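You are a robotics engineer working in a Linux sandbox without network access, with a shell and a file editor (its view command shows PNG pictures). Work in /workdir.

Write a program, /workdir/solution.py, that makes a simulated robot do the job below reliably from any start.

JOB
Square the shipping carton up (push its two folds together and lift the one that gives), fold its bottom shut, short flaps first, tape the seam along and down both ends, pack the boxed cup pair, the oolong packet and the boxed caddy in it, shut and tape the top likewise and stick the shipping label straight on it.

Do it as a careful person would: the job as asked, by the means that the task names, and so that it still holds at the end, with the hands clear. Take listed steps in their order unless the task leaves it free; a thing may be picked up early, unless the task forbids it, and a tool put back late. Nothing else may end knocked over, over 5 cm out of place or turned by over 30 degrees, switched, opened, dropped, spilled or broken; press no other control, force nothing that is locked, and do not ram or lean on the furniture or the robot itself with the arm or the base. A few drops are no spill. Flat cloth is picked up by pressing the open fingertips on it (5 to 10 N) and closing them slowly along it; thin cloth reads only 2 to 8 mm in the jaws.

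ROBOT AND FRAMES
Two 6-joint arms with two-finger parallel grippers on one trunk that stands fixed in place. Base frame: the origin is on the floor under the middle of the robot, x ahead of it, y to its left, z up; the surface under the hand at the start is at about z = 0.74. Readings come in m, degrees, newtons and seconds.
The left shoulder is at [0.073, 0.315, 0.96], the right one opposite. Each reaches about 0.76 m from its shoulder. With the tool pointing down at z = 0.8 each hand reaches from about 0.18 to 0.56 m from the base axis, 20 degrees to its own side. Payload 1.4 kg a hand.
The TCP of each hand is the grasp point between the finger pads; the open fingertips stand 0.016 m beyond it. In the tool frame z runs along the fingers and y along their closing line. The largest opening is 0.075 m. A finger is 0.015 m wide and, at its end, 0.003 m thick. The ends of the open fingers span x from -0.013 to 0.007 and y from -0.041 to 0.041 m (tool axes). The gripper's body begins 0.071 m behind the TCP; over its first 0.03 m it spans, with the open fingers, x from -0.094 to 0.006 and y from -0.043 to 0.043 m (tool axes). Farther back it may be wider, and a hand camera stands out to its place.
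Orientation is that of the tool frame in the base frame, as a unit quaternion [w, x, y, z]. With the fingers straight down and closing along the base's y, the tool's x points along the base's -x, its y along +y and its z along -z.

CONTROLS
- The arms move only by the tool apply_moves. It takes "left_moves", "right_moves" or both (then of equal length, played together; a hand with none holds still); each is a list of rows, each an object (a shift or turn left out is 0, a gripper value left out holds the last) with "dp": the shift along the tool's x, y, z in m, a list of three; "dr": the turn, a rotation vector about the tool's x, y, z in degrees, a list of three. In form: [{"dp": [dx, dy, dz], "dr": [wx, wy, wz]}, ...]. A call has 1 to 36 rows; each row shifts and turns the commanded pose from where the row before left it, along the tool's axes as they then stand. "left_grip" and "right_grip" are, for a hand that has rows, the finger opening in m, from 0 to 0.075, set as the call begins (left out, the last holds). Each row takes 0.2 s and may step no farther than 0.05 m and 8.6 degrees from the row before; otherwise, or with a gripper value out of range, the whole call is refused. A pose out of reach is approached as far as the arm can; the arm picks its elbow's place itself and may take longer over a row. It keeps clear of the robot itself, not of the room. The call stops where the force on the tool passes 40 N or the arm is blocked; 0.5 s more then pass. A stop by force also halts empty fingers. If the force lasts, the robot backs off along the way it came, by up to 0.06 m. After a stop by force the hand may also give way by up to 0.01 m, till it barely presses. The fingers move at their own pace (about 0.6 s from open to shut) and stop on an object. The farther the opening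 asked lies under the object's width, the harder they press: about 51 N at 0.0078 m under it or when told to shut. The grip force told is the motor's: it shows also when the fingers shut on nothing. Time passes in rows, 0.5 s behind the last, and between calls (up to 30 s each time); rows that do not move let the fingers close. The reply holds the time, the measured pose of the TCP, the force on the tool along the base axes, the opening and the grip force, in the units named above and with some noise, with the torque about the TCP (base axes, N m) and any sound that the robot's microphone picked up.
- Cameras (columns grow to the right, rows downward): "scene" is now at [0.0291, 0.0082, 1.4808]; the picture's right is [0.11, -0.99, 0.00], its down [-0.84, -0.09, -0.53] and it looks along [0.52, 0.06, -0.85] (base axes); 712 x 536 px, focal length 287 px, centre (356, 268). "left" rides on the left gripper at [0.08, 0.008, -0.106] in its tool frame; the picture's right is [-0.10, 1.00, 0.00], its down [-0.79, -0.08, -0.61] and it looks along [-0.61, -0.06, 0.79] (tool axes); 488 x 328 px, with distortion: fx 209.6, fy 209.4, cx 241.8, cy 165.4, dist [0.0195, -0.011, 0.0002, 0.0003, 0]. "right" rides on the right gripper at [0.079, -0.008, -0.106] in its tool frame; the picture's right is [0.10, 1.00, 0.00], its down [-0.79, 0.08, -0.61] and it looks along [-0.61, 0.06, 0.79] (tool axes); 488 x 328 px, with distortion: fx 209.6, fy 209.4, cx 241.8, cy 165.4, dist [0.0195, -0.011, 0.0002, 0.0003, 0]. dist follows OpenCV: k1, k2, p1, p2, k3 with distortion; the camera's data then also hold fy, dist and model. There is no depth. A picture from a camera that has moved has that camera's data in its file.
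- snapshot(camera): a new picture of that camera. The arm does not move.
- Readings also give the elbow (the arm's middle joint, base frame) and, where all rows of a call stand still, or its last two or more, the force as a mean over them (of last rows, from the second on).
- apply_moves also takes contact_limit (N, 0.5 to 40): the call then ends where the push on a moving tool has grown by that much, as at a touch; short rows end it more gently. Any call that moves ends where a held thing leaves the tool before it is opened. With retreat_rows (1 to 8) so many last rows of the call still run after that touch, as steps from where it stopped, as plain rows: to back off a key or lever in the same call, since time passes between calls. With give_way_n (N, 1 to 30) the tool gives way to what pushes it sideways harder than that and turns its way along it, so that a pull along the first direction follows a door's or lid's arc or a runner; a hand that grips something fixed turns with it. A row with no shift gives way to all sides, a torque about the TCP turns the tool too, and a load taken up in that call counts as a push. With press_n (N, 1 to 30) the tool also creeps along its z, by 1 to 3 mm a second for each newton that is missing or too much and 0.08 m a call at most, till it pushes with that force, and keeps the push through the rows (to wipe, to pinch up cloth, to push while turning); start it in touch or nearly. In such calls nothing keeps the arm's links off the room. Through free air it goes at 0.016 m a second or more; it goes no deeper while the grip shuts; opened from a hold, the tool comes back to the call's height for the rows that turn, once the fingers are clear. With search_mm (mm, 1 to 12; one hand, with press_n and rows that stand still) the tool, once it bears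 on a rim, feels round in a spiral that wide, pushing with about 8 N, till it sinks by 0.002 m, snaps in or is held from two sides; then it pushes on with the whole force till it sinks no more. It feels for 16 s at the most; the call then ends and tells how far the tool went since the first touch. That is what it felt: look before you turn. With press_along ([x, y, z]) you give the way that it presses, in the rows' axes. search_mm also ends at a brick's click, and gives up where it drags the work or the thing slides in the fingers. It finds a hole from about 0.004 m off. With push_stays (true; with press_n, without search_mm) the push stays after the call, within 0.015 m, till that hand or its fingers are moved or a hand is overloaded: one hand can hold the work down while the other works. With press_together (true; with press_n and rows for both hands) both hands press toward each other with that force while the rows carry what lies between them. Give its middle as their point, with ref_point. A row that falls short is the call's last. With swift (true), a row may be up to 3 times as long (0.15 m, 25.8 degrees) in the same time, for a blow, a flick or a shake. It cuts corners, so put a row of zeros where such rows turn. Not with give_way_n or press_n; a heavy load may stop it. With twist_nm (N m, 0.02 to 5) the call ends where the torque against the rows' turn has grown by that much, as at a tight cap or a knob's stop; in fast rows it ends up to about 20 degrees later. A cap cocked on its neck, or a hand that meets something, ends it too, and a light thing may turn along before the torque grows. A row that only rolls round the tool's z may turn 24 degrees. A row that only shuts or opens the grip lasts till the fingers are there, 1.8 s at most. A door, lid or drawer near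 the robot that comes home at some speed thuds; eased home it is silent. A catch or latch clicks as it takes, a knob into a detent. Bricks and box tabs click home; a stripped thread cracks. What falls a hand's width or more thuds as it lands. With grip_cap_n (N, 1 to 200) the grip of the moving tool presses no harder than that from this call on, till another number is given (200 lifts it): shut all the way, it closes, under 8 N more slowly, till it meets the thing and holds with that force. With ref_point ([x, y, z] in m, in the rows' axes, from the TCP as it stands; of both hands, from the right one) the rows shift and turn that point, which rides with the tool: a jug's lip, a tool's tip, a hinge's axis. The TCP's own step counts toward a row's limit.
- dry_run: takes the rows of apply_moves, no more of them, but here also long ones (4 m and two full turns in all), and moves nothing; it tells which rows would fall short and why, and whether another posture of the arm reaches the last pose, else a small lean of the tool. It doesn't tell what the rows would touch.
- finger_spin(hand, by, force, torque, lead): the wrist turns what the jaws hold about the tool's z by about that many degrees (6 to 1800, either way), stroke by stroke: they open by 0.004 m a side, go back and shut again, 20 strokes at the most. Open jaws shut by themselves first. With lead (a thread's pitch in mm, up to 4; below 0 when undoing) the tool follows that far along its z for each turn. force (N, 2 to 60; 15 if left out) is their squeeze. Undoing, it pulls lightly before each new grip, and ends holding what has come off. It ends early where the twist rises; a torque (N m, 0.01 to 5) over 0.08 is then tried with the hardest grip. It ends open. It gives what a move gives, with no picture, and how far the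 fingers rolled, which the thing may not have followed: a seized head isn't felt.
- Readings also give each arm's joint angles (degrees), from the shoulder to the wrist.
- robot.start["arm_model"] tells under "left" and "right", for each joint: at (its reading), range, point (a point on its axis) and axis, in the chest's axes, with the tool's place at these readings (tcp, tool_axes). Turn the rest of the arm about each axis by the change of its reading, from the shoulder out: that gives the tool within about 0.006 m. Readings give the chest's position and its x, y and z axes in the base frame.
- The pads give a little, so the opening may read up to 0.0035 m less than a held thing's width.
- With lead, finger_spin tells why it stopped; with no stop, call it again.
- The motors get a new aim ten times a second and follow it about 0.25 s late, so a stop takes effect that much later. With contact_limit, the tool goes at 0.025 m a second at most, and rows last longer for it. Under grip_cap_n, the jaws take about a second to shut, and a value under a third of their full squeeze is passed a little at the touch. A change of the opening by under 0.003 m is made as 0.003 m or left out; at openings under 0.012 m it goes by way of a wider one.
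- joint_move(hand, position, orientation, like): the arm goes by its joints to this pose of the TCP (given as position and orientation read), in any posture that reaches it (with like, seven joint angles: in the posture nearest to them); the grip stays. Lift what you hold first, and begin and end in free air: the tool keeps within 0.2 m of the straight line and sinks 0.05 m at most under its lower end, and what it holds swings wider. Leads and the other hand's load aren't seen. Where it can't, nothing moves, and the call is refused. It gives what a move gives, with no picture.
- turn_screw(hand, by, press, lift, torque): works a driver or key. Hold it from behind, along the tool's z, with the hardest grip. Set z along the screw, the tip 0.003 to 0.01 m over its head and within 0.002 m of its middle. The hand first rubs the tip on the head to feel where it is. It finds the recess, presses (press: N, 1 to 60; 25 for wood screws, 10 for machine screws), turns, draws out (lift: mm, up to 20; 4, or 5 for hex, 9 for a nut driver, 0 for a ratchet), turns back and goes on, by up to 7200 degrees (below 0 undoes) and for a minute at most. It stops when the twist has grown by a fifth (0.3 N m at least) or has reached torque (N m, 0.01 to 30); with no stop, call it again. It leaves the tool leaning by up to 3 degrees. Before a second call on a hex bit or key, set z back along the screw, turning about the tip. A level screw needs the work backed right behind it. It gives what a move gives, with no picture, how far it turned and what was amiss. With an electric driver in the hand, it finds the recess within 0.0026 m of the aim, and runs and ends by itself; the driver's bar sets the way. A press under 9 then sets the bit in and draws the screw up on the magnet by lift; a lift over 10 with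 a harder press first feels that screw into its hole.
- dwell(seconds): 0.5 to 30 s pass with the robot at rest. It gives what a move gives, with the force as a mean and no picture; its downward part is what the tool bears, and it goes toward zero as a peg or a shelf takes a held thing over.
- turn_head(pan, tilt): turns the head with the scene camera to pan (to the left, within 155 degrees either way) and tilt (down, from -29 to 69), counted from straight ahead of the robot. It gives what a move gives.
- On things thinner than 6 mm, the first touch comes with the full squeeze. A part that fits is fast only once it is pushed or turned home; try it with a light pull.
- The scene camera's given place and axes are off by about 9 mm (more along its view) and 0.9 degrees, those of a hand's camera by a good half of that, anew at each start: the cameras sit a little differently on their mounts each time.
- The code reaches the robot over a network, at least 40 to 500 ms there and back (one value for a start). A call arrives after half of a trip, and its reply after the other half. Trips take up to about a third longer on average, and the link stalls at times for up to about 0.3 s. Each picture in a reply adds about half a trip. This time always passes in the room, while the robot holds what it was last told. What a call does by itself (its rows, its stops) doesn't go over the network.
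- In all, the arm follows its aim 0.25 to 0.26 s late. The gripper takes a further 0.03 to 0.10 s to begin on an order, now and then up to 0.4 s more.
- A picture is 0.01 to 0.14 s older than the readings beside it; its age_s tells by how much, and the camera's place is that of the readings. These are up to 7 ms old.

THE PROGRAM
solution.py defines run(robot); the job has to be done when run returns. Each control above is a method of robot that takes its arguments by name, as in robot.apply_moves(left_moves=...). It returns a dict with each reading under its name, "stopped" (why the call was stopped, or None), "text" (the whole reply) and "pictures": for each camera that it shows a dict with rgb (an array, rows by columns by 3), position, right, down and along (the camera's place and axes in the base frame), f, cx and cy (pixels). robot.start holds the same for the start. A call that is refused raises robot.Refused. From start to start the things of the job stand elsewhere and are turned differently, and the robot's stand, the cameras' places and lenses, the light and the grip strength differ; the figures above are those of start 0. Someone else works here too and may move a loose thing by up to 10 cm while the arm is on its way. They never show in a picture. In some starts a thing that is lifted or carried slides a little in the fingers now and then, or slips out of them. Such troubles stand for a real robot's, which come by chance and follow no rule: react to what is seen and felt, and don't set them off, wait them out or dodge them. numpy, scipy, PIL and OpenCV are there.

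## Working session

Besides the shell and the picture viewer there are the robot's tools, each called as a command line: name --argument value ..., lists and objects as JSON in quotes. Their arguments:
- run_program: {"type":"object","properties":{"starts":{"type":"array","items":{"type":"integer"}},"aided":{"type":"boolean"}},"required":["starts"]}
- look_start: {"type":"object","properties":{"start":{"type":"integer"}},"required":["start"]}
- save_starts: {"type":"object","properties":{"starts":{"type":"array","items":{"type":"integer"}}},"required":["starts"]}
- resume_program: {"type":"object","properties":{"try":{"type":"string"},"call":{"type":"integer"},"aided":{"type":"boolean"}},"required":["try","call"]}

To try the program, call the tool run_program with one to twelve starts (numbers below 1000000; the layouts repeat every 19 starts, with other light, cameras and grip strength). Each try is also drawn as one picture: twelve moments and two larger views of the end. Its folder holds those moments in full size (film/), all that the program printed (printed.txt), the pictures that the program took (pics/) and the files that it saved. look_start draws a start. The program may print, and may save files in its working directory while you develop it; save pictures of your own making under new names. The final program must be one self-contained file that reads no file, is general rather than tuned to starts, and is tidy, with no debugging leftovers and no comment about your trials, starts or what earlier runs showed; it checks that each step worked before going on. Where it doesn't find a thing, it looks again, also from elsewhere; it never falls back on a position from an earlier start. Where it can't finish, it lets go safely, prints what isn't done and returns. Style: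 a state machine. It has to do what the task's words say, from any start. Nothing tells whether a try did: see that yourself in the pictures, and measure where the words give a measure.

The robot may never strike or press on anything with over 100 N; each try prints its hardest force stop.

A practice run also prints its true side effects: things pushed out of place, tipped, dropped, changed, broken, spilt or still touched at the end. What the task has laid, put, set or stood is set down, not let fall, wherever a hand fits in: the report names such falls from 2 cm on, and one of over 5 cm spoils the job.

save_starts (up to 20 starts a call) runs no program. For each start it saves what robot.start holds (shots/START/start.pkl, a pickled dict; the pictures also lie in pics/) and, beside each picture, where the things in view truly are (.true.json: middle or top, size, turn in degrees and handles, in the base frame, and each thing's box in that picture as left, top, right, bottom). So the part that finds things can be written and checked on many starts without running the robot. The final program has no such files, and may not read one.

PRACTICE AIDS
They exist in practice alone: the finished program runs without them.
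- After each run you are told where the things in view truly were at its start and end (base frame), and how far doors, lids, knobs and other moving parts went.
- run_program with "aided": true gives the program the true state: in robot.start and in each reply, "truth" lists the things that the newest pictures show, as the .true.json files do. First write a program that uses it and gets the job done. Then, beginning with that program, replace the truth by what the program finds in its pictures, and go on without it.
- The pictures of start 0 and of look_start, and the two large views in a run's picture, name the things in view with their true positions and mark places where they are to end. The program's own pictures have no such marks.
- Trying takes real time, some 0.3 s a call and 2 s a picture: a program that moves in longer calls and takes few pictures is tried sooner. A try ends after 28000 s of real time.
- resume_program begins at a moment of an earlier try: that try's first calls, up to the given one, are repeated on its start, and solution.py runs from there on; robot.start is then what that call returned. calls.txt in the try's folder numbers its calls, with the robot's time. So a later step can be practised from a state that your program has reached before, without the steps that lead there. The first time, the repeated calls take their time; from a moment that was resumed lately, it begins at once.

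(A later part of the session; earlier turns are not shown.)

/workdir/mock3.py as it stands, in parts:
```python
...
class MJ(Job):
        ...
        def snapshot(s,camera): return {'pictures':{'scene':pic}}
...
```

```bash
cd /workdir && cat src/p8_worker.py
```

```text
# ---------------------------------------------------------------- looking and handling

FOOTPRINT = vec(*itertools.product((-.075, .075), (-.1, .1), (0,), (0,)))
GUN_DOTS, UPWARD = Gun(frame(0, 0, 0)).dots(), vec(0, 0, 1)
CREEP = .008                                   # fingertips go so far before flat card follows them


class Worker:
    """Keeps track of the things of the job, and moves them about."""

    def __init__(self, robot):
        self.arms = Arms(robot)
        self.eyes = Eyes(robot, self.arms)
        self.bench = self.plan = self.gun_rest = None
        self.held = {}                         # by hand: a thing, and the tool's pose in its frame
        self.taken = {}                        # by hand: that pose before anything slid
        self.lost = set()                      # things that have to be searched for
        self.missed = np.zeros(3)              # where a thing was last looked for in vain
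        self.troubles = 0                      # the setbacks of the present step, which make it less choosy

    @property
    def least_ease(self):
        return -.2 * (1 + self.troubles)

    @property
    def carton(self):
        return self.bench.things['carton']

    @property
    def turns(self):
        return self.carton.turns

    @property
    def site(self):
        return frame(*self.carton.pose[0][:2], self.carton.yaw)

    def deck(self, site=None, turns=None):
        return raised(site or self.site, MIDDLE[turns or self.turns] + HINGE)

    def expect(self, pose, shape=None):
        self.bench.things['carton'] = self.carton.at(pose, shape)

    def carton_room(self, site):
        """The carton as an obstacle, were it slid to a site."""
        return Room(self.carton.at(on(site, on(inverse(self.site), self.carton.pose))).boxes())

    def travel(self, goals, grip=None):
        self.arms.travel(goals, self.bench.room(), grip)

    def park(self, *hands):
        self.arms.park(self.bench.room(), hands or HANDS)

    # ---- looking

    def views(self, *hands):
        return [self.eyes.look(name) for name in ('scene', *hands)]

    def watch(self, target, elevation=30, azimuth=120):
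        """Views of a place from the head and from both sides."""
        poses = {}
        for h in HANDS:
            poses[h] = self.plan.viewpoint(h, target, self.carton.yaw + azimuth * SIDE[h], elevation, **poses)
        self.travel(poses)
        return self.views(*HANDS)

    def others(self, name):
        return self.bench.others(name) + [self.in_hand(h) for h in self.held if self.held[h][0].name != name]

    def see(self, name, views, doubt=1):
        """Measure a thing where it is expected.  False if the views show that it is not there."""
        thing, fits = self.bench.things[name], []
        for reach in (.018 * doubt, .007):
            fits.append(fit(thing, views, doubt * thing.on_table(10, 5), self.others(name), reach))
            if fits[0].match > .85:
                break
        found = max(fits, key=lambda each: each.match)
        if found.seen < 20:
            return True
        if len(views) > 1 and found.match < (.8 if name in GOODS else .65) and (other := self.overturned(name, views)):
            self.bench.things[name] = other
            raise Mishap(f'the {name} lies on another side')
        if found.match >= .45:
            self.bench.things[name] = found
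        return found.match >= .45

    def overturned(self, name, views):
        """A thing as the views show it if it has fallen over, or None.  An open tube shears toward flat as it falls."""
        thing, others = self.bench.things[name], self.others(name)
        if name in GOODS:
            return best_of([each for each in thing.variants() if each.posture != thing.posture], views, others, .88)
        if name != 'carton' or thing.flat or self.packed:
            return None
        shape = np.r_[78 if thing.limp else 90, thing.shape[1:]]
        found = find_near([thing.at(carton_pose(self.site, turns), shape) for turns in range(3 if thing.limp else 4)
                           if abs(turns - thing.turns) == 1] + thing.variants(), views, others, .75)
        if found is None or found.turns == thing.turns:
            return None
        if found.limp and found.turns != 1 and found.shape[0] > 90:
            site = frame(*found.pose[0][:2], found.yaw)
            return found.at(carton_pose(site, 2 - found.turns), np.r_[180 - found.shape[0], np.zeros(8)])
        return found

    def find(self, name):
        """Search for a thing, from the head and then from either hand."""
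        thing = self.bench.things[name]
        for camera in ('scene', *HANDS):
            if camera in HANDS:
                self.travel({camera: self.plan.viewpoint(camera, thing.pose[0], 150 * SIDE[camera], 55, .35)})
            view = self.eyes.look(camera)
            found = None if name == 'carton' else self.bench.search(name, view)
            if found := found or find_near(thing.variants(), [view], self.others(name)):
                self.bench.things[name] = found
                self.lost.discard(name)
            if camera in HANDS:
                self.park(camera)
            if found:
                return
        raise Setback(f'the {name} is nowhere to be seen')

    def look_round(self):
        """With the arms drawn back, see where all loose things are."""
        self.park()
        views = self.views()
        for name in ('carton', 'tape gun', *GOODS):
            if self.bench.things[name] and (name in self.lost or not self.see(name, views)):
                self.find(name)

    def approach(self, name, poses_of, grip):
        """Bring hands near a thing, and make sure that it is still there, unless a search has just confirmed that."""
        self.travel(poses_of(), grip)
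        thing = self.bench.things[name]
        if not self.see(name, self.views(*grip)) or np.linalg.norm(self.bench.things[name].pose[0] - thing.pose[0]) > .018:
            confirmed = name != 'carton' and np.linalg.norm(self.missed - thing.pose[0]) < .008
            self.bench.things[name], self.missed = thing, thing.pose[0]
            if not confirmed:
                self.lost.add(name)
                raise Mishap(f'the {name} is not where it was')
        self.arms.go(poses_of())
        self.arms.settle(*grip)

    # ---- things in one hand

    def in_hand(self, hand):
        thing, grip = self.held[hand]
        return thing.at(on(self.arms[hand].pose, inverse(grip)))

    def hold(self, hand, thing, grip):
        self.held[hand], self.arms[hand].load = (thing, grip), placed(inverse(grip), thing.dots())

    def let_go(self, hand, pose):
        thing, _ = self.held.pop(hand)
        self.bench.things[thing.name] = thing.at(pose)
        self.arms[hand].load, self.arms[hand].weight, self.arms[hand].point = None, 0., TIP

    def lose(self, hand):
        """The thing is no longer in the hand; it will be looked for below."""
        now, height = self.in_hand(hand), self.held[hand][0].pose[0][2]
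        self.lost.add(now.name)
        self.let_go(hand, frame(*now.pose[0][:2], now.yaw, height))

    def check_hold(self, hand, *cameras):
        """Make sure that a hand still holds its thing, and measure how."""
        (thing, grip), arm = self.held[hand], self.arms[hand]
        if arm.width < (2 * thing.half[1] - .012 if thing.name in GOODS else .008):
            self.lose(hand)
            self.arms.move(hand, grip=arm.width + .02, rows=2)
            raise Mishap(f'the {thing.name} is not in the hand')
        views = self.views(hand, *cameras)
        carried = Thing(thing.name, thing.tint, arm.pose, thing.at(inverse(grip)).solids())
        found = fit_held(carried, views, () if thing.name in GOODS else self.others(thing.name))
        if found.seen >= 20 and found.match >= .45:
            self.hold(hand, thing, on(grip, on(inverse(found.pose), arm.pose)))

    def take(self, hand, name, grip):
        arms, things, soft = self.arms, self.bench.things, name in GOODS
        self.approach(name, lambda: {hand: raised(on(things[name].pose, grip), .055)}, {hand: .075 if soft else .05})
        thing, pose = things[name], on(things[name].pose, grip)
        if not arms.move(hand, pose, step=.01):
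            raise Setback(f'the hand was stopped over the {name}')
        arms.settle(hand)
        arms.move(hand, grip=0, rows=5, grip_cap_n=15 if soft else 200)
        self.taken[hand] = on(inverse(thing.pose), arms[hand].pose)
        self.hold(hand, thing, self.taken[hand])
        things[name], arms[hand].weight = None, 1 if soft else 4.5
        arms.move(hand, raised(pose, .03))
        self.check_hold(hand)

    def setting(self, hand, place):
        """The tool's pose that sets its thing down, and how far the thing hangs lower, which the table will undo."""
        pose = on(place, (self.held[hand][1][0], self.taken[hand][1]))
        return pose, max(0, placed(place, self.held[hand][0].dots())[:, 2].min() - placed(pose, self.arms[hand].load)[:, 2].min())

    def put(self, hand, place, outcome=None):
        """Set the held thing down at a place, from which it may be meant to sink to some outcome."""
        arms, thing = self.arms, self.held[hand][0]
        pose, droop = self.setting(hand, place)
        self.travel({hand: raised(pose, droop + .03)})
        self.check_hold(hand)
        pose, droop = self.setting(hand, place)
        arms.move(hand, raised(pose, droop + .02))
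        arms.settle(hand)
        arms.move(hand, pose, step=.005)
        self.let_go(hand, place)
        arms.move(hand, grip=min(.075, arms[hand].width + (.014 if thing.name in GOODS else .03)), rows=3)
        arms.move(hand, shifted(pose, .06 * place[1][:, 2]))
        if outcome:
            self.bench.things[thing.name] = outcome
        if not self.see(thing.name, self.views(hand)):
            self.lost.add(thing.name)

    def carry(self, hand, name, grip, place, outcome=None):
        """Move a thing to a place, after sliding the carton off if it stands in the arm's way."""
        arm, start = self.arms[hand], self.bench.things[name].pose
        space = np.vstack([balls for F in (start, place) for lift in (0, .06)
                           for balls in arm.ball_groups(arm.ik(raised(on(F, grip), lift))[0], .075 if name in GOODS else .05)])
        if self.carton_room(self.site).gap(space) < .002:
            site, ease = self.plan.site(self.sliding(lambda F: [self.carton_room(F).gap(space) / .02]), self.site,
                                        [self.carton.yaw], self.bench.room('carton'))
            if ease < 0:
                raise (Cramped if name in GOODS else Setback)(f'the carton stands too near to the {name}')
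            self.slide(site)
        self.take(hand, name, grip)
        self.put(hand, place, outcome)

    def move_gun(self, place):
        grip, ease = self.plan.plain_grip('right', 'tape gun', place)
        if ease < -1:
            raise Setback('there is no room to take the tape gun')
        self.carry('right', 'tape gun', grip, place)

    def stage_gun(self, needs, yaws, urgent):
        """Lay the gun where it can be taken for taping and leaves room for some needs, unless that had better wait."""
        things, best = self.bench.things, (-9, None)
        gun = things['tape gun']
        for rest, ease in self.plan.gun_rests():
            things['tape gun'] = gun.at(rest)
            ease = min(ease + .3, self.plan.site(self.sliding(needs), self.site, yaws)[1]) + .15 * (rest is gun.pose)
            things['tape gun'] = gun
            if ease > best[0] + .05:
                best = ease, rest
            if ease >= .6:
                break
        if not urgent and best[0] < .6 and self.plan.site(self.sliding(needs), self.site, yaws)[1] > best[0] + .2:
            return
        if best[1] is None:
            raise Setback('there is no room to take the tape gun')
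        if best[1] is not gun.pose:
            self.move_gun(best[1])
        self.gun_rest = best[1]

    def gun_moved(self):
        gun = self.bench.things['tape gun']
        return self.gun_rest is None or abs(placed(gun.pose, GUN_DOTS) - placed(self.gun_rest, GUN_DOTS)).max() > .03

    def drag(self, name, keep_free):
        """With the shut fingertips on its top, draw a good to where it is easier to grip.  False if it stays where it is."""
        arms, good = self.arms, self.bench.things[name]
        R, shift = self.plan.dragging(name, keep_free)
        if shift is None:
            return False
        self.approach(name, lambda: {'left': on_top(self.bench.things[name], R, .025)}, {'left': 0})
        start, way = on_top(self.bench.things[name], R, -.002), unit(shift)
        arms.move('left', start, step=.007)
        arms.move('left', rows=3, push=-5 * UPWARD)
        arms.move('left', rows=2, push=4 * way - 5 * UPWARD)
        arms.move('left', shifted(start, shift + .006 * way), step=.006)
        arms.move('left', raised(arms['left'].aim, .04), push=np.zeros(3))
        self.bench.things[name] = good.at(shifted(good.pose, shift))
        self.look_round()
        return np.linalg.norm(self.bench.things[name].pose[0] - good.pose[0]) > .008

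    def move_aside(self, name, keep_free):
        """Bring a good to a free place, and lay it flat if it has toppled."""
        for _ in range(3):
            if self.plan.plain_grip('left', name)[1] >= .35 or not self.drag(name, keep_free):
                break
        grip, ease = self.plan.plain_grip('left', name)
        if ease < self.least_ease:
            raise Cramped(f'there is no room to take the {name}')
        good = self.bench.things[name]
        if good.toppled:
            flat, tipped = good.tipping()
            place = self.plan.parking(flat, on(tipped, grip), keep_free)
            self.carry('left', name, grip, on(place, tipped), flat.at(place))
            return
        place = self.plan.parking(good, grip, keep_free)
        if np.linalg.norm(place[0] - good.pose[0]) > .012 or abs(wrap(heading(place[1][:, 0]) - good.yaw, 180)) > 15:
            self.carry('left', name, grip, place)

    def clear(self, needs):
        """Move the goods out of the space that a plan takes."""
        _, space = self.plan.judge(needs, self.plan.work_room())
        for name in sorted(self.plan.in_the_way(space), key=lambda name: -min(.6, self.plan.plain_grip('left', name)[1])):
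            try:
                self.move_aside(name, space)
            except Cramped:
                self.plan.movable.remove(name)
                raise

    # ---- the carton in both hands

    def holds(self, site, out=0., lift=0.):
        """Where the fingertips take the carton to slide it."""
        if self.carton.flat:
            return {h: pressing(self.arms[h], raised(site, TABLE + .004), lift) for h in HANDS}
        if self.carton.limp and self.turns % 2 == 0:
            return {h: clamping(self.arms[h], raised(site, TABLE + .055), out, lift, 35) for h in HANDS}
        standing_open = self.carton.shape[1 if self.turns == 1 else 5] < 45
        return {h: clamping(self.arms[h], self.deck(site), out, lift, 35 if standing_open else 22) for h in HANDS}

    def close_in(self, poses_of):
        """Bring both hands' fingertips to the end walls; on an open tube they are staggered so that their push squares it."""
        stagger = .007 * self.carton.limp * self.carton.pose[1][:, 0]
        for out in (.008, 0):
            self.arms.go({h: shifted(pose, -SIDE[h] * stagger / 2) for h, pose in poses_of(out).items()}, step=.006)
            if out and self.carton.limp:
                self.arms.settle(*HANDS)

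    def sliding(self, needs):
        """Some needs, with those of sliding the carton to where they are met."""
        here, dots = self.site, placed(on(inverse(self.site), self.carton.pose), self.carton.dots())

        def with_slide(site):
            yield self.plan.footing(placed(site, FOOTPRINT))
            yield from needs(site)
            for F in blend(here, site, 2)[::-1]:
                yield placed(F, dots)
                yield self.holds(F)
            yield self.holds(site, .02, .02)
            for turn in (-3, 3):
                yield from needs(on(site, frame(0, 0, turn)))
        return with_slide

    def slide(self, site):
        arms, flat = self.arms, self.carton.flat

        def pushes(F, force):
            return {h: -force * UPWARD if flat else F[1] @ (0, -SIDE[h] * force, 0) for h in HANDS}

        self.approach('carton', lambda: self.holds(self.site, .02, .02), dict.fromkeys(HANDS, 0))
        here, stance = self.site, on(inverse(self.site), self.carton.pose)
        self.close_in(lambda out: self.holds(here, out))
        arms.stay(push=pushes(here, 5))
        way = blend(here, site, steps(here, site, .06, 15))
        for F in way:
            arms.go(self.holds(F), push=pushes(F, 5), hold=int(F is way[-1]))
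        ends, lag = self.holds(site), {}
        for h, start in self.holds(here).items():
            lag[h], moved = np.clip((ends[h][0] - arms[h].pose[0]) * (1, 1, 0), -.015, .015), ends[h][0] - start[0]
            ends[h] = shifted(ends[h], flat * CREEP * moved / max(np.linalg.norm(moved), .02))
        arms.go({h: shifted(ends[h], lag[h]) for h in HANDS}, rows=3)
        arms.go(ends, rows=2, push=pushes(site, 0))
        arms.go({h: raised(ends[h], .02) for h in HANDS} if flat else self.holds(site, .02, .02), self.holds(site, .03, .05))
        self.expect(on(site, stance))

    def prepare(self, needs, yaws, with_gun=False):
        """Bring the carton to a place where some needs are met, with one of some headings, and clear that place."""
        for enough in (.8, .4, .2, .1, -9):
            self.look_round()
            if enough == .8 and (with_gun or self.gun_moved()):
                self.stage_gun(needs, yaws, with_gun)
            ease = self.plan.judge(needs(self.site), self.plan.work_room())[0]
            if min(abs(self.carton.yaw - yaw) for yaw in yaws) > 9 or self.plan.footing(placed(self.site, FOOTPRINT)) < -1:
                ease = -9
            if ease >= enough:
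                break
            site, best = self.plan.site(self.sliding(needs), self.site, yaws)
            if best < max(ease + .2, self.least_ease):
                break
            self.clear(itertools.chain(self.sliding(needs)(site), [self.holds(self.site, .02, .02)]))
            self.slide(site)
        if ease < self.least_ease:
            self.plan.movable = set(GOODS)
            raise Setback('there is no room for this work')
        self.clear(needs(self.site))

    def spindle(self, site, height, spin, out=0.):
        return {h: spinning(h, raised(site, height), spin, out) for h in HANDS}

    def span(self):
        """The distance between the two hands' fingertips."""
        return np.linalg.norm(np.subtract(*[arm.pose[0] + arm.pose[1] @ TIP for arm in self.arms.arm.values()]))

    def gripping(self, site, turns=None, way=1):
        """The needs of taking the carton up to roll it."""
        return [self.spindle(site, MIDDLE[turns or self.turns], SPIN[way < 0], out) for out in (0, .025)]

    def rolling(self, way):
        """For stages of a quarter turn: the hands' spin, a height that keeps the carton just off the table, and its corners."""
        corners = np.vstack(self.carton.parts())
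        for share in np.linspace(0, 1, 7):
            points = np.vstack([corners @ Ry(90 * (self.turns + way * np.clip(share + d, 0, 1)) - 90).T for d in (-.12, 0, .12)])
            yield np.interp(share, (0, 1), SPIN[::way]), TABLE + .014 - points[:, 2].min(), np.pad(points, ((0, 0), (0, 1)))

    def roll(self, then, yaws, way=1):
        """Give the carton a quarter turn about its length, and set it down where it suits the needs that come next."""
        self.prepare(lambda site: self.gripping(site, way=way), (0, 10, -10, 20, -20))
        arms, here, stages = self.arms, self.site, list(self.rolling(way))
        (first, last), low, high = SPIN[::way], MIDDLE[self.turns], MIDDLE[self.turns + way]
        force = 5 if self.carton.limp else 7

        def needs(F):
            yield self.plan.footing(placed(F, FOOTPRINT))
            yield from (self.spindle(F, height, spin) for spin, height, _ in stages[::3])
            yield from (self.spindle(F, high, last, out) for out in (0, .025))
            yield np.vstack([placed(raised(F, height), points) for _, height, points in stages[::2]])
            yield placed(raised(blend(here, F, 2)[0], stages[0][1]), stages[0][2])

        def pushes(F, force):
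            return {h: F[1] @ (0, -SIDE[h] * force, 0) for h in HANDS}

        site, ease = self.plan.site(lambda F: itertools.chain(needs(F), then(F)), here, yaws)
        if ease < .5:
            site, _ = self.plan.site(needs, here, (0, 10, -10))
        self.clear(needs(site))
        self.approach('carton', lambda: self.spindle(self.site, low, first, .022), dict.fromkeys(HANDS, 0))
        self.close_in(lambda out: self.spindle(self.site, low, first, out))
        arms.stay(push=pushes(self.site, force))
        width, poses = self.span(), [self.spindle(site, height, spin) for spin, height, _ in stages]
        for leg in ([self.spindle(self.site, stages[0][1], first), poses[0]], poses[1:3], poses[3:5], poses[5:]):
            arms.go(*leg, push=pushes(site, force))
            if self.span() < width - .014:
                break
        else:
            arms.go(self.spindle(site, high, last), step=.006)
        arms.stay(push=pushes(site, 0))
        arms.go({h: shifted(arms[h].aim, site[1] @ v) for h, v in mirrored(0, .03, 0).items()})
        self.expect(carton_pose(site, self.turns + way))
        if not self.see('carton', self.watch(self.carton.pose[0]), 1.5):
            self.lost.add('carton')
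```

```bash
cd /workdir && sed -n 1,215p src/p9_job.py
```

```text
# ---------------------------------------------------------------- the job

SQUARE_ON = (0, 8, -8, 16)                     # headings of the carton for squaring and folding, best first

# The roller's way for taping: place along the seam, height, lean of the gun, push along the seam and downward, step.
TAIL = -.044
TAPE_UP = ((-.1145, TAIL, 0, 0, 0, .006), (-.1145, TAIL, 0, 5, 0, .006), (-.1145, -.018, 0, 4.5, 0, .006))
TAPE_ON = ((-.1145, .003, 0, 2.5, 0, .005), (-.11, .016, 0, 1, 0, .005), (-.09, .022, 0, 0, 0, .005),
           (-.088, .0175, 0, 0, 7, .006), (-.05, .0175, 2, 0, 8, .008), (-.015, .0175, 5, 0, 8, .008))
TAPE_OFF = ((.02, .0175, 18, 0, 7, .008), (.05, .0175, 30, 0, 7, .008), (.08, .0175, 42, 0, 7, .008),
            (.092, .0175, 45, 0, 6, .004), (.105, .0175, 48, 0, 3, .004), (.118, .014, 50, 0, 1, .005))
TAPE_ROUND = ((.124, -.002, 52, 0, 0, .005), (.1145, -.006, 54, -4, 0, .006), (.1145, -.018, 54, -4.5, 0, .005))
TAPE_DOWN = ((.1145, TAIL, 54, -4.5, 0, .006),)


class Job(Worker):
    """The state machine.  Each state is a method that returns the next state, or raises Setback to be tried again."""

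    TRIES = 4
    STEPS = {'survey': 'finding the things', 'square': 'squaring the carton', 'fold_bottom': 'folding the bottom',
             'tape_bottom': 'taping the bottom', 'pack': 'packing', 'fold_top': 'folding the top',
             'tape_top': 'taping the top', 'label': 'labelling', 'tidy': 'putting the tape gun back'}

    def __init__(self, robot):
        super().__init__(robot)
        self.state, self.setbacks = 'survey', collections.Counter()
        self.gun_home, self.jammed = None, False
        self.packed = {}

    def run(self):
        while self.state != 'done':
            self.troubles = self.setbacks[self.state]
            try:
                self.put_back()
                self.state = getattr(self, self.state)()
                self.plan.movable = set(GOODS)
            except Exception as trouble:
                print(f'{self.STEPS[self.state]}: {trouble}')
                self.setbacks[self.state] += getattr(trouble, 'weight', 1)
                self.back_off(trouble)
                if self.setbacks[self.state] >= self.TRIES:
                    return self.give_up()
        print('the carton is packed, taped and labelled')

    def attempt(self, step, *arguments, **options):
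        with contextlib.suppress(Setback, self.arms.robot.Refused):
            step(*arguments, **options)

    def back_off(self, trouble):
        """Stop pushing and draw the hands back a little."""
        for h, arm in self.arms.arm.items():
            if h in self.held and arm.load is None:
                self.lose(h)
            place, R = arm.aim
            self.attempt(self.arms.move, h, push=np.zeros(3), rows=2)
            self.attempt(self.arms.move, h, (place - .02 * R[:, 2] + .04 * UPWARD, R))
        if not isinstance(trouble, Mishap):
            self.lost.add('carton')

    def put_back(self):
        """Set down what the hands still hold, where it was taken."""
        for h, (thing, _) in list(self.held.items()):
            self.attempt(self.park, OTHER[h])
            self.put(h, thing.pose)

    def give_up(self):
        self.attempt(self.put_back)
        for h, (thing, _) in list(self.held.items()):
            now = self.in_hand(h)
            pose, _ = self.setting(h, frame(*now.pose[0][:2], now.yaw, thing.pose[0][2]))
            self.attempt(self.arms.move, h, pose, contact_limit=12)
            self.let_go(h, now.pose)
            self.attempt(self.arms.move, h, grip=.075, rows=3)
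        if self.bench:
            if self.state != 'tidy':
                self.attempt(self.tidy)
            self.attempt(self.park)
        print('not done:', ', '.join(list(self.STEPS.values())[list(self.STEPS).index(self.state):]))

    def survey(self):
        self.bench = Bench(self.eyes, *self.eyes.calibrate())
        self.plan = Planner(self.eyes, self.bench)
        self.gun_home = self.bench.things['tape gun'].pose
        return 'square'

    # ---- squaring

    def lower_wall(self, site):
        return on(site, frame(0, Carton.V * cos(self.carton.shape[0]), 0, TABLE))

    def squaring(self, site):
        wall = self.lower_wall(site)
        yield {'left': stop_pose(wall, .02, .008), 'right': nudging(wall, 2, .012)}
        yield {'left': stop_pose(wall), 'right': fork(wall, 90)}
        yield {'left': stop_pose(wall, .012, .029)}
        yield {'right': fork(wall, 140)}
        yield from (self.spindle(wall, MIDDLE[0] - TABLE, SPIN[0], out) for out in (0, .025))
        yield placed(wall, vec(*[(x, .11 + z, z + .01, .01) for x in np.linspace(-.12, .12, 7) for z in (0, .045, .09)]))

    def gauge(self):
        """Measure the angle between the walls, which only shows from the sides."""
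        if not self.see('carton', self.watch(self.carton.pose[0]), 2):
            self.find('carton')

    def square(self):
        self.look_round()
        if not self.carton.flat:
            self.gauge()
        if self.carton.shape[0] < 86:
            self.prepare(self.squaring, SQUARE_ON)
            if self.carton.flat:
                self.raise_walls(self.pop_open(), 60)
            else:
                self.raise_walls(self.take_fold(), self.carton.shape[0])
            self.gauge()
        if not 86 - 2 * self.troubles <= self.carton.shape[0] < 102:
            raise Setback('the carton is not square')
        return 'fold_bottom'

    def squeeze(self, wall, angle, right, force, **how):
        """Bring the right hand to a pose, while both hands push the folds toward each other."""
        push = force * wall[1] @ unit((0, Carton.U + Carton.V * cos(angle), -Carton.V * sin(angle)))
        self.arms.go({'left': stop_pose(wall), 'right': right}, rows=3,
                     push={'left': (*-push[:2] * max(0, 1 - 3 / force), -8), 'right': push}, **how)

    def meet_folds(self, higher):
        """Set the left fingertips on the table at the flat carton, and push it against them with the right ones.

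        The carton only gives if it is pushed at the height of its creases, and it rocks if the right fold is pushed down.
        Gives the frame of the lower long wall as each hand has felt it.
        """
        arms = self.arms

        def beside(lift):
            wall = self.lower_wall(self.site)
            return {'left': stop_pose(wall, lift, .004), 'right': nudging(wall, 2, .012, lift + higher)}

        def felt(hand, pose):
            return shifted(wall, wall[1] @ ((arms[hand].pose[0] - pose[0]) @ wall[1] * (0, 1, 1)))

        self.approach('carton', lambda: beside(.025), dict.fromkeys(HANDS, 0))
        wall = self.lower_wall(self.site)
        arms.go(beside(0), step=.006)
        arms.move('left', rows=3, push=-7 * UPWARD)
        gap = (arms['left'].pose[0] - stop_pose(wall)[0]) @ wall[1][:, 1]
        goal, off = nudging(wall, 2, -gap - .001, higher), 0
        for _ in range(5):
            arms.move('right', raised(nudging(wall, 2, .013, higher), -off), push=np.zeros(3), rows=2)
            arms.move('right', raised(goal, -off), step=.0025)
            arms.stay(rows=4, push={'left': wall[1] @ (0, -3, -7), 'right': wall[1] @ (0, 6, .5)})
            error = arms['right'].pose[0][2] - goal[0][2]
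            off += error
            if abs(error) < .002:
                break
        return {'left': felt('left', stop_pose(wall)), 'right': felt('right', nudging(wall, 2))}

    def pop_open(self):
        """Squeeze the flat carton's folds and lift the right one.  Gives the frame of the wall that stays on the table."""
        felt = self.meet_folds((.0035, .005, .002)[round(self.troubles / Mishap.weight) % 3])
        if np.linalg.norm(felt['left'][0] - felt['right'][0]) > .016:
            raise Mishap('the fingertips have missed the folds')

        def lift(*stages):
            for angle, force in stages:
                self.squeeze(felt['left'], angle, nudging(felt['right'], angle), force)

        lift((8, 10))
        flat = self.span()
        lift((8, 14), (9, 17), (14, 14), (22, 12), (32, 10))
        if not .006 < flat - self.span() < .026:
            lift((20, 6), (8, 4), (2, 2))
            raise Mishap('the carton has not opened')
        lift((45, 6), (60, 4))
        return felt['left']

    def take_fold(self):
        """Take a half open carton by its folds.  Gives the frame of the wall that lies on the table."""
        def beside(back):
            wall, angle = self.lower_wall(self.site), self.carton.shape[0]
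            return {'left': stop_pose(wall, back / 2, .004), 'right': fork(wall, angle, back)}

        self.approach('carton', lambda: beside(.04), {'left': 0, 'right': .035})
        self.arms.go(beside(0), step=.007)
        return self.lower_wall(self.site)

    def raise_walls(self, wall, start):
        """With the upper fold between the right fingers, bend the walls beyond square and ease them back."""
        arms = self.arms
        for angle, force in ((45, 6), (60, 4), (75, 3), (90, 3), (110, 2)):
            if angle > start:
                self.squeeze(wall, angle, fork(wall, angle), force, grip={'right': .035})
        arms.go({'left': stop_pose(wall, .012, .029), 'right': fork(wall, 118)}, push={'left': np.zeros(3), 'right': -5 * UPWARD})
        arms.move('left', on(wall, tips((0, .215, .137), Ry(-18) @ Rx(-25) @ DOWN)), step=.025)
        arms.move('right', *[fork(wall, a) for a in np.linspace(118, 136, 5)], push=-3 * UPWARD)
        arms.wait(1.5 if start < 75 else .5)
        arms.move('right', *[fork(wall, a) for a in np.linspace(130, 88, 6)], push=np.zeros(3))
        arms.move('right', fork(wall, 88, .05))
        self.expect(carton_pose(frame(*wall[0][:2], heading(wall[1][:, 0])), 0), [88] + [0] * 8)

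    # ---- folding

    def folding(self, site):
        turns = 3 if self.carton.taped else 1
        deck, (first, second) = self.deck(site, turns), HANDS if turns == 1 else HANDS[::-1]
        for poses in ({first: blade(first, -.022, .14, .058, 10, .075, 0), second: blade(second, -.018, .14, .058, 15, 0, 0)},
                      {first: blade(first, -.022, .1, 0, 15, .075), second: blade(second, .034, .1, 0)},
                      {first: blade(first, -.022, .1, 0, 66, .024)}, {first: near_flap(first, 5)},
                      {first: near_flap(first, 91), second: far_flap(second, -15, .13)}, {second: far_flap(second, 86)}):
            yield {h: on(deck, pose) for h, pose in poses.items()}
        yield placed(deck, FOOTPRINT + (0, 0, Carton.FLAP, .01))
        arm = self.arms[first]
        yield .6 + arm.leeway(arm.strained(arm.ik(on(deck, near_flap(first, 91)))[0], -14 * UPWARD)) / .02

    def fold_bottom(self):
```

```bash
cd /workdir && sed -n 1,125p src/p7_plan.py; sed -n 560,648p src/p9_job.py
```

```text
# ---------------------------------------------------------------- planning
# A plan is judged by its needs.  Each is a dict of poses by hand that the arms must take at once, a thing that their
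# links must then keep clear of, an array of balls that must be free, a number, or further needs with a room of their
# own.  Its ease is 0 if it only just works and 1 if it has good margins.

EASIEST = 1.3
SITES = [(x, y) for x in np.arange(.3, .56, .015) for y in np.arange(-.2, .19, .015)]


def carton_pose(site, turns):
    return on(raised(site, MIDDLE[turns]), (np.zeros(3), Ry(90 * turns - 90)))


def packing_grips(good):
    """The grips that leave room for the hand inside the carton."""
    return [from_above(good, turn, *PACKING[good.name][3:], .005) for turn in good.grip_turns]


def plain_grips(thing, awkward=True):
    """Grips by which a thing can be moved over the table, each with a cost.  Awkward ones are askew or off its middle."""
    if thing.name == 'tape gun':
        roll, finger = Room(thing.at(BASE).boxes()[:3]), FINGER + (0, .025, 0, 0)
        grips = [(.004 * abs(tilt - 15) + 2 * abs(along + .22) + 25 * rise, (vec(along, .033, rise - .006), pointing(0, tilt)))
                 for tilt in range(-10, 36, 5) for along in (-.24, -.228, -.21) for rise in (0, .005)]
        return [(cost, grip) for cost, grip in grips if roll.gap(placed(grip, finger)) > 0]
    return [(.004 * abs(tilt) + .025 * abs(skew) + .6 * abs(aside), from_above(thing, turn + skew, tilt, aside * thing.half[0]))
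            for tilt in range(-18, 55, 9) for turn in thing.grip_turns for skew in (0, -12, 12)[:1 + 2 * awkward]
            for aside in (0, -.45, .45)[:1 + 2 * awkward]]


class Planner:
    """Chooses places and poses that the arms reach well and without touching anything."""

    def __init__(self, eyes, bench):
        self.arms, self.eyes, self.bench = eyes.arms, eyes, bench
        self.movable = set(GOODS)              # the goods that a plan may count on moving aside

    def work_room(self, *without):
        return self.bench.room('carton', *self.movable, *without)

    def moment(self, poses, room, width, work):
        """The ease of poses that the arms take at once, and the balls that cover the arms then."""
        ease, groups = 9, []
        for h, pose in poses.items():
            q, margin = self.arms[h].ik(pose)
            if margin < 0:
                return margin / 6, []
            groups.append(np.vstack(self.arms[h].ball_groups(q, width)))
            ease = min(ease, margin / 6, room.gap(groups[-1]) / .02, BODY.gap(groups[-1][5:]) / .012)
            if work:
                ease = min(ease, work.gap(groups[-1][:11]) / .01)
        if len(groups) == 2:
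            ease = min(ease, ball_gap(groups[0][:11], groups[1]) / .015, ball_gap(groups[0], groups[1][:11]) / .015)
        return ease, groups

    def judge(self, needs, room, width=.03, floor=-9):
        """The ease of a plan (or of as much of it as shows it to be below floor), and the space that it takes."""
        least, space, work = EASIEST, [], None
        for need in needs:
            if isinstance(need, Thing):
                work = Room(need.boxes())
                continue
            if isinstance(need, dict):
                (ease, balls), work = self.moment(need, room, width, work), None
            elif isinstance(need, np.ndarray):
                ease, balls = min(room.gap(need), BODY.gap(need)) / .015, [need]
                ease -= ease < 0
            elif isinstance(need, tuple):
                ease, *balls = self.judge(*need, width, floor)
            else:
                ease, balls = need, []
            least, space = min(least, ease, .7 + .3 * ease), space + balls
            if least <= floor:
                break
        return least, np.vstack(space or [np.zeros((0, 4))])

    def choose(self, options, needs, room, width=.03, penalty=None):
        """The best of the options (cost, choice), and its ease."""
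        best = -9, None, -9
        for cost, choice in sorted(options, key=lambda option: option[0]):
            if EASIEST - cost <= best[0]:
                break
            floor = best[0] + cost
            ease, space = self.judge(needs(choice), room, width, floor)
            if ease > floor and (worth := ease - cost - (penalty(space) if penalty else 0)) > best[0]:
                best = worth, choice, ease
        return best[1:]

    def footing(self, points):
        """How safely points lie over the table."""
        return self.bench.inside[cells(points)].min() / .02

    def in_the_way(self, space):
        """The goods on the table that lie in some space."""
        return [name for name in GOODS if name in self.movable and self.bench.things[name]
                and Room(self.bench.things[name].boxes()).gap(space) < .02]

    def site(self, needs, here, yaws, room=None):
        """The best place for the carton: near where it is, with a heading early in yaws, and with few goods to move."""
        options = [(.1 + .03 * k + .7 * math.hypot(x - here[0][0], y - here[0][1]), frame(x, y, yaw))
                   for k, yaw in enumerate(yaws) for x, y in SITES]
        return self.choose(options, needs, room or self.work_room(), penalty=lambda space: .1 * len(self.in_the_way(space)))

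    def grip(self, hand, name, grips, *places, room=None):
        """The best of some grips (cost, grip) on a thing where it lies and at further places."""
        pose = self.bench.things[name].pose

        def needs(grip):
            yield from ({hand: raised(on(F, grip), lift)} for F in (pose, *places) for lift in (0, .06))
            for turn in (-4, 4) * (name in GOODS):
                yield .2 + self.arms[hand].ik(raised(on(on(pose, frame(0, 0, turn)), grip), .06))[1] / 8

        return self.choose(grips, needs, room or self.bench.room(name), .075 if name in GOODS else .05)

    def plain_grip(self, hand, name, *places):
        """A grip by which a thing can be moved, and its ease; if need be, one for which the carton has to make way."""
        grips = plain_grips(self.bench.things[name])
        grip, ease = self.grip(hand, name, grips, *places)
        return (grip, ease) if ease > .2 else self.grip(hand, name, grips, *places, room=self.bench.room(name, 'carton'))

    def packing_grip(self, name, room=None):
        return self.grip('left', name, [(0, grip) for grip in packing_grips(self.bench.things[name])], room=room)

    def inner_grip(self, name, contents):
            raise Setback(f'the {name} has fallen into the carton and stands out of it')
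        print(f'the {name} has fallen into the carton where the hand does not fit in')
        self.lost.discard(name)
        self.count_in(name)
        return False

    # ---- the label

    def labelling(self, site):
        deck = self.deck(site)
        yield {'right': on(deck, laying(35, z=.03))}
        yield {'right': on(deck, laying(4, -.06, .03)), 'left': on(deck, rubbing(.03, .04))}
        yield {'left': on(deck, rubbing(-.04, 0))}
        yield Room(Gun(self.gun_home).boxes()).gap(placed(site, FOOTPRINT + (0, 0, .78, 0))) / .03

    def label(self):
        self.prepare(self.labelling, (5, -3, 13, 21))
        self.peel_label()
        self.stick_label(self.aim_label())
        label = Thing('label', 'white', on(self.deck(), frame(LABEL_X, 0, 90, LID)), [LABEL])
        views = self.watch(self.deck()[0], 50)
        self.see('carton', views)
        label = fit(label, views, label.on_table(15, 8))
        if label.match < .5 or abs(wrap(label.yaw - self.carton.yaw, 90)) > 5:
            print('not done: the label is not seen to lie straight on the carton')
        return 'tidy'

    def peel_label(self):
        """Pinch the label's free end and draw it off the feeder."""
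        arms, label = self.arms, label_on(self.bench.things['label feeder'])

        def pinch(x, z):
            return on(label.pose, tips((x - .052, 0, z), pinching(0, 25)))

        self.travel({'right': pinch(-.025, 0)}, {'right': .03})
        arms.settle('right')
        arms.move('right', pinch(.014, -.001), step=.005)
        arms.settle('right')
        arms.move('right', grip=0, rows=5, grip_cap_n=15)
        for x, z, step in ((.004, .015, .004), (-.02, .04, .006), (-.08, .07, .01)):
            arms.move('right', pinch(x, z), step=step)
        if overlap(label.at(shifted(label.pose, .02 * label.pose[1][:, 0])), self.eyes.look())[0] > .45:
            raise Setback('the label has stayed on the feeder')

    def aim_label(self):
        """Hold the label over the carton.  Gives the deck frame, shifted and turned against the way it sits in the fingers."""
        arms, label = self.arms, Thing('label', 'white', HANGING, [LABEL])
        arms['right'].load = placed(HANGING, label.dots()) + (0, 0, 0, .015)
        try:
            self.travel({'right': on(self.deck(), laying(35, z=.03))})
        finally:
            arms['right'].load = None
        arms.settle('right')
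        views, label = self.views('right'), label.at(on(arms['right'].aim, HANGING))
        self.see('carton', views)
        if overlap(label, views[0])[0] < .3:
            raise Setback('the label is not in the fingers')
        found = fit(label, views[:1], vec(5, 6, 2, 3, 3, 5), reach=.015)
        off, skew = on(inverse(label.pose), found.pose) if found.match > .6 else BASE
        return on(self.deck(), on(frame(LABEL_X + off[1], 0, -rotvec(skew)[2]), frame(-LABEL_X, 0, 0)))

    def stick_label(self, aimed):
        """Lay the label down from its free end, hold it with the left hand while the right lets go, and press it on."""
        arms, deck = self.arms, self.deck()
        arms.move('right', on(aimed, laying(35, z=.03)))
        arms.settle('right')
        arms.move('right', *[on(aimed, laying(angle)) for angle in (35, 28, 20, 12, 4)], step=.005)
        self.travel({'left': on(deck, rubbing(.03, .035))}, {'left': .03})
        arms.settle('left')
        arms.move('left', on(deck, rubbing(.03, .002)), step=.008)
        arms.move('left', on(deck, rubbing(.03, 0)), rows=3, push=-6 * UPWARD)
        arms.move('right', on(aimed, laying(4, z=.005)), rows=3, grip=.014)
        arms.move('right', on(aimed, laying(4, -.02, .004)), step=.004)
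        arms.move('right', on(aimed, laying(4, -.06, .03)))
        for y in (.01, -.015, -.04):
            arms.move('left', raised(arms['left'].aim, .012), on(deck, rubbing(y, .012)), push=np.zeros(3))
            arms.move('left', on(deck, rubbing(y, 0)), rows=4, hold=2, push=-6 * UPWARD)
        arms.move('left', on(deck, rubbing(0, .06)), push=np.zeros(3))

    def tidy(self):
        self.look_round()
        if apart(self.bench.things['tape gun'].pose, self.gun_home, .015, 8) > 1:
            self.move_gun(self.gun_home)
        self.park()
        return 'done'


def run(robot):
    Job(robot).run()
```

```bash
cd /workdir && cat > tmp/snap.py <<'E'
def run(robot):
    for k in ('left','right'):
        print(k, robot.start[k+'_position'], robot.start[k+'_width'], robot.start[k+'_joint angles'])
    print(robot.start['text'][:600])
    for c in ('scene','left','right'):
        r = robot.snapshot(camera=c)
    r = robot.snapshot(camera='scene')
    for t in r.get('truth', []):
        if 'carton' in str(t.get('name')): print(t)
E
cp tmp/snap.py solution.py
```

```text
(no output)
```

resume_program --try "107_start1031" --call 165 --aided true

```text
start 1031: the program ran to its end; ended at 382 s after 4 calls; force stops 0; side effects: none; picture: runs/108_start1031/film.png
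truly, at the start (base frame, m): shipping carton middle [0.485, 0.125, 0.742], turned -90.0 degrees; boxed cup pair middle [0.399, 0.315, 0.759], turned -71.0 degrees; shipping carton inside top [0.443, 0.125, 0.813], turned -90.0 degrees; oolong packet middle [0.572, 0.315, 0.757], turned -108.0 degrees; boxed caddy middle [0.662, 0.374, 0.76], turned 99.0 degrees; shipping label middle [0.678, -0.285, 0.815], turned -90.0 degrees; shipping carton back bottom flap middle [0.401, -0.015, 0.751], turned to 0.0 degrees (shut 90.0, open 0.0); shipping carton front bottom flap middle [0.401, 0.125, 0.742], turned to 0.0 degrees (shut 90.0, open 0.0); shipping carton left bottom flap middle [0.405, 0.155, 0.748], turned to 0.0 degrees (shut 90.0, open 0.0); shipping carton back wall middle [0.485, -0.015, 0.751], turned to 178.0 degrees (shut 90.0, open 0.0); millstone lid middle [0.395, 0.56, 0.752], turned 90.0 degrees; infuser basket middle [0.385, 0.65, 0.758], turned 90.0 degrees; shipping carton left wall middle [0.485, 0.155, 0.748], turned to 2.0 degrees (shut 90.0, open 0.0); shipping carton back top flap middle [0.569, -0.015, 0.751], turned to 0.0 degrees (shut 90.0, open 0.0); crank handle middle [0.385, 0.729, 0.77], turned 90.0 degrees; red tape gun middle [0.479, -0.24, 0.769], turned 0.0 degrees
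truly, at the end (base frame, m): shipping carton middle [0.362, 0.198, 0.742], turned -53.0 degrees; boxed cup pair middle [0.534, 0.467, 0.759], turned -90.0 degrees; oolong packet middle [0.576, 0.341, 0.757], turned 120.0 degrees; boxed caddy middle [0.662, 0.374, 0.76], turned 99.0 degrees; shipping label middle [0.678, -0.285, 0.815], turned -90.0 degrees; shipping carton right wall middle [0.424, 0.116, 0.814], turned to 88.9 degrees (shut 90.0, open 0.0); shipping carton right bottom flap middle [0.361, 0.068, 0.813], turned to 0.1 degrees (shut 90.0, open 0.0); shipping carton left top flap middle [0.365, 0.326, 0.814], turned to 1.0 degrees (shut 90.0, open 0.0); shipping carton back wall middle [0.363, 0.196, 0.885], turned to 91.1 degrees (shut 90.0, open 0.0); shipping carton back bottom flap middle [0.297, 0.146, 0.885], turned to 0.0 degrees (shut 90.0, open 0.0); shipping carton right top flap middle [0.488, 0.165, 0.813], turned to 0.0 degrees (shut 90.0, open 0.0); shipping carton left wall middle [0.301, 0.278, 0.814], turned to 88.9 degrees (shut 90.0, open 0.0); shipping carton back top flap middle [0.43, 0.247, 0.885], turned to 0.0 degrees (shut 90.0, open 0.0); millstone lid middle [0.395, 0.56, 0.752], turned 90.0 degrees; shipping carton front bottom flap middle [0.295, 0.147, 0.742], turned to 1.1 degrees (shut 90.0, open 0.0); shipping carton front top flap middle [0.429, 0.249, 0.742], turned to 0.6 degrees (shut 90.0, open 0.0)
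truly, parts that move: shipping carton back bottom flap turns from 90 (shut) to 0 (open) degrees: 0 at the start, 0 to 0 on the way, 0 at the end; shipping carton front bottom flap turns from 90 (shut) to 0 (open) degrees: 0 at the start, 0 to 1.3 on the way, 1.1 at the end; shipping carton left bottom flap turns from 90 (shut) to 0 (open) degrees: 0 at the start, 0 to 0 on the way, -0 at the end; shipping carton back wall turns from 90 (shut) to 0 (open) degrees: 178 at the start, 45 to 178 on the way, 91.1 at the end; shipping carton left wall turns from 90 (shut) to 0 (open) degrees: 2 at the start, 2 to 135 on the way, 88.9 at the end; shipping carton back top flap turns from 90 (shut) to 0 (open) degrees: 0 at the start, 0 to 0 on the way, 0 at the end; shipping carton left top flap turns from 90 (shut) to 0 (open) degrees: 0 at the start, 0 to 1.8 on the way, 1 at the end; shipping carton front top flap turns from 90 (shut) to 0 (open) degrees: 0 at the start, 0 to 0.6 on the way, 0.6 at the end
orce: [3.8, 2.0, -0.4]
right_ft_torque: [-0.04, -0.05, -0.04]
right_width: 0.0349
right_grip_force: 0.2
right_joint angles: [31.8, 45.1, 0.0, 65.7, 46.2, 51.6, 26.9]
right_elbow: [0.2362, -0.1909,
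{'name': 'shipping carton', 'centre': [0.362, 0.198, 0.742], 'size': [0.2, 0.096, 0.004], 'yaw': -53.0, 'tilt': 0, 'foot_top_z': [0.74, 0.743]}
{'name': 'shipping carton right wall', 'centre': [0.424, 0.116, 0.814], 'moves': 'turns', 'axis': [-0.8, -0.61, 0.0], 'pivot': [0.422, 0.119, 0.743], 'now': 88.9, 'shut_open': [90.0, 0.0]}
{'name': 'shipping carton right bottom flap', 'centre': [0.361, 0.068, 0.813], 'handles': [[0.339, 0.052, 0.791]], 'moves': 'turns', 'axis': [-0.01, 0.01, -1.0], 'pivot': [0.389, 0.089, 0.813], 'now': 0.1, 'shut_open': [90.0, 0.0]}
{'name': 'shipping carton left top flap', 'centre': [0.365, 0.326, 0.814], 'handles': [[0.387, 0.342, 0.814]], 'moves': 'turns', 'axis': [-0.01, 0.01, -1.0], 'pivot': [0.336, 0.305, 0.814], 'now': 1.0, 'shut_open': [90.0, 0.0]}
{'name': 'shipping carton back wall', 'centre': [0.363, 0.196, 0.885], 'moves': 'turns', 'axis': [-0.8, -0.61, 0.0], 'pivot': [0.424, 0.117, 0.883], 'now': 91.1, 'shut_open': [90.0, 0.0]}
{'name': 'shipping carton back bottom flap', 'centre': [0.297, 0.146, 0.885], 'handles': [[0.295, 0.103, 0.885]], 'moves': 'turns', 'axis': [0.61, -0.8, 0.0], 'pivot': [0.325, 0.167, 0.885], 'now': 0.0, 'shut_open': [90.0, 0.0]}
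{'name': 'shipping carton right top flap', 'centre': [0.488, 0.165, 0.813], 'handles': [[0.51, 0.181, 0.813]], 'moves': 'turns', 'axis': [0.01, -0.01, 1.0], 'pivot': [0.46, 0.143, 0.813], 'now': 0.0, 'shut_open': [90.0, 0.0]}
{'name': 'shipping carton left wall', 'centre': [0.301, 0.278, 0.814], 'moves': 'turns', 'axis': [-0.8, -0.61, 0.0], 'pivot': [0.303, 0.276, 0.884], 'now': 88.9, 'shut_open': [90.0, 0.0]}
{'name': 'shipping carton back top flap', 'centre': [0.43, 0.247, 0.885], 'handles': [[0.452, 0.264, 0.885]], 'moves': 'turns', 'axis': [-0.61, 0.8, 0.0], 'pivot': [0.402, 0.225, 0.885], 'now': 0.0, 'shut_open': [90.0, 0.0]}
{'name': 'shipping carton front bottom flap', 'centre': [0.295, 0.147, 0.742], 'handles': [[0.254, 0.157, 0.743]], 'moves': 'turns', 'axis': [-0.61, 0.8, 0.0], 'pivot': [0.324, 0.169, 0.742], 'now': 1.1, 'shut_open': [90.0, 0.0]}
{'name': 'shipping carton front top flap', 'centre': [0.429, 0.249, 0.742], 'handles': [[0.45, 0.266, 0.742]], 'moves': 'turns', 'axis': [0.61, -0.8, 0.0], 'pivot': [0.4, 0.227, 0.742], 'now': 0.6, 'shut_open': [90.0, 0.0]}
```

```bash
cd /workdir && cp keep/v2.py solution.py; cat tmp/pic.py
```

```text
exec(open('/workdir/ck.py').read())
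# pic.py run scale call:name[:x0,y0,x1,y1] ...
d=rundir(sys.argv[1]); sc=float(sys.argv[2]); ims=[]
for a in sys.argv[3:]:
    n,name,*c=a.split(':'); im=picture(d,int(n),name)[:,:,::-1]
    if c: x0,y0,x1,y1=map(int,c[0].split(',')); im=im[y0:y1,x0:x1]
    ims.append(cv2.resize(im,None,fx=sc,fy=sc,interpolation=cv2.INTER_CUBIC))
H=max(i.shape[0] for i in ims)
cv2.imwrite('/workdir/tmp/a.png',np.hstack([cv2.copyMakeBorder(i,0,H-i.shape[0],0,0,0) for i in ims]))
```

```bash
cd /workdir && cat runs/108_start1031/printed.txt | head -20; tail -5 runs/108_start1031/calls.txt; ls runs/108_start1031/pics | tail -12; ls runs/108_start1031/film; sed -n 135,166p runs/107_start1031/calls.txt | tr '\n' ';'
```

```text
left [0.3625, 0.4143, 0.8916] 0.0 [-33.5, 21.1, 0.0, 103.3, 54.5, 58.4, -24.7]
right [0.4188, 0.0629, 0.9234] 0.0349 [31.8, 45.1, 0.0, 65.7, 46.2, 51.6, 26.9]
time: 379.7
left_position: [0.3625, 0.4143, 0.8916]
left_orientation: [0.14, -0.071, 0.96, -0.233]
left_ft_force: [0.9, 0.5, 0.0]
left_ft_torque: [0.01, -0.05, 0.01]
left_width: 0.0
left_grip_force: 40.6
left_joint angles: [-33.5, 21.1, 0.0, 103.3, 54.5, 58.4, -24.7]
left_elbow: [0.1559, 0.364, 1.2059]
right_position: [0.4188, 0.0629, 0.9234]
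right_orientation: [0.006, -0.105, 0.922, 0.373]
right_ft_force: [3.8, 2.0, -0.4]
right_ft_torque: [-0.04, -0.05, -0.04]
right_width: 0.0349
right_grip_force: 0.2
right_joint angles: [31.8, 45.1, 0.0, 65.7, 46.2, 51.6, 26.9]
right_elbow: [0.2362, -0.1909,
{'name': 'shipping carton', 'centre': [0.362, 0.198, 0.742], 'size': [0.2, 0.096, 0.004], 'yaw': -53.0, 'tilt': 0, 'foot_top_z': [0.74, 0.743]}
165 379.7 s apply_moves
166 380.1 s snapshot
167 380.7 s snapshot
168 381.4 s snapshot
169 382.0 s snapshot
203_scene.json
203_scene.png
204_left.json
204_left.png
205_right.json
205_right.png
206_scene.json
206_scene.png
00_0s.png
01_23s.png
02_44s.png
03_67s.png
04_84s.png
05_113s.png
06_146s.png
07_202s.png
08_243s.png
09_304s.png
10_359s.png
11_382s.png
135 315.5 s apply_moves;136 322.1 s apply_moves;137 322.5 s snapshot;138 329.5 s apply_moves;139 329.9 s snapshot;140 330.5 s snapshot;141 331.2 s snapshot;142 332.9 s apply_moves;143 334.5 s apply_moves;144 336.6 s apply_moves;145 338.3 s apply_moves;146 339.9 s apply_moves;147 342.8 s apply_moves;148 344.7 s apply_moves;149 346.5 s apply_moves;150 348.2 s apply_moves;151 350.1 s apply_moves;152 351.9 s apply_moves;153 353.7 s apply_moves;154 355.4 s apply_moves;155 357.1 s apply_moves;156 359.3 s apply_moves;157 361.2 s apply_moves;158 363.2 s apply_moves;159 365.3 s apply_moves;160 367.0 s apply_moves;161 369.4 s apply_moves;162 371.5 s apply_moves;163 374.0 s dwell;164 377.6 s apply_moves;165 379.7 s apply_moves;166 383.5 s apply_moves;
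```

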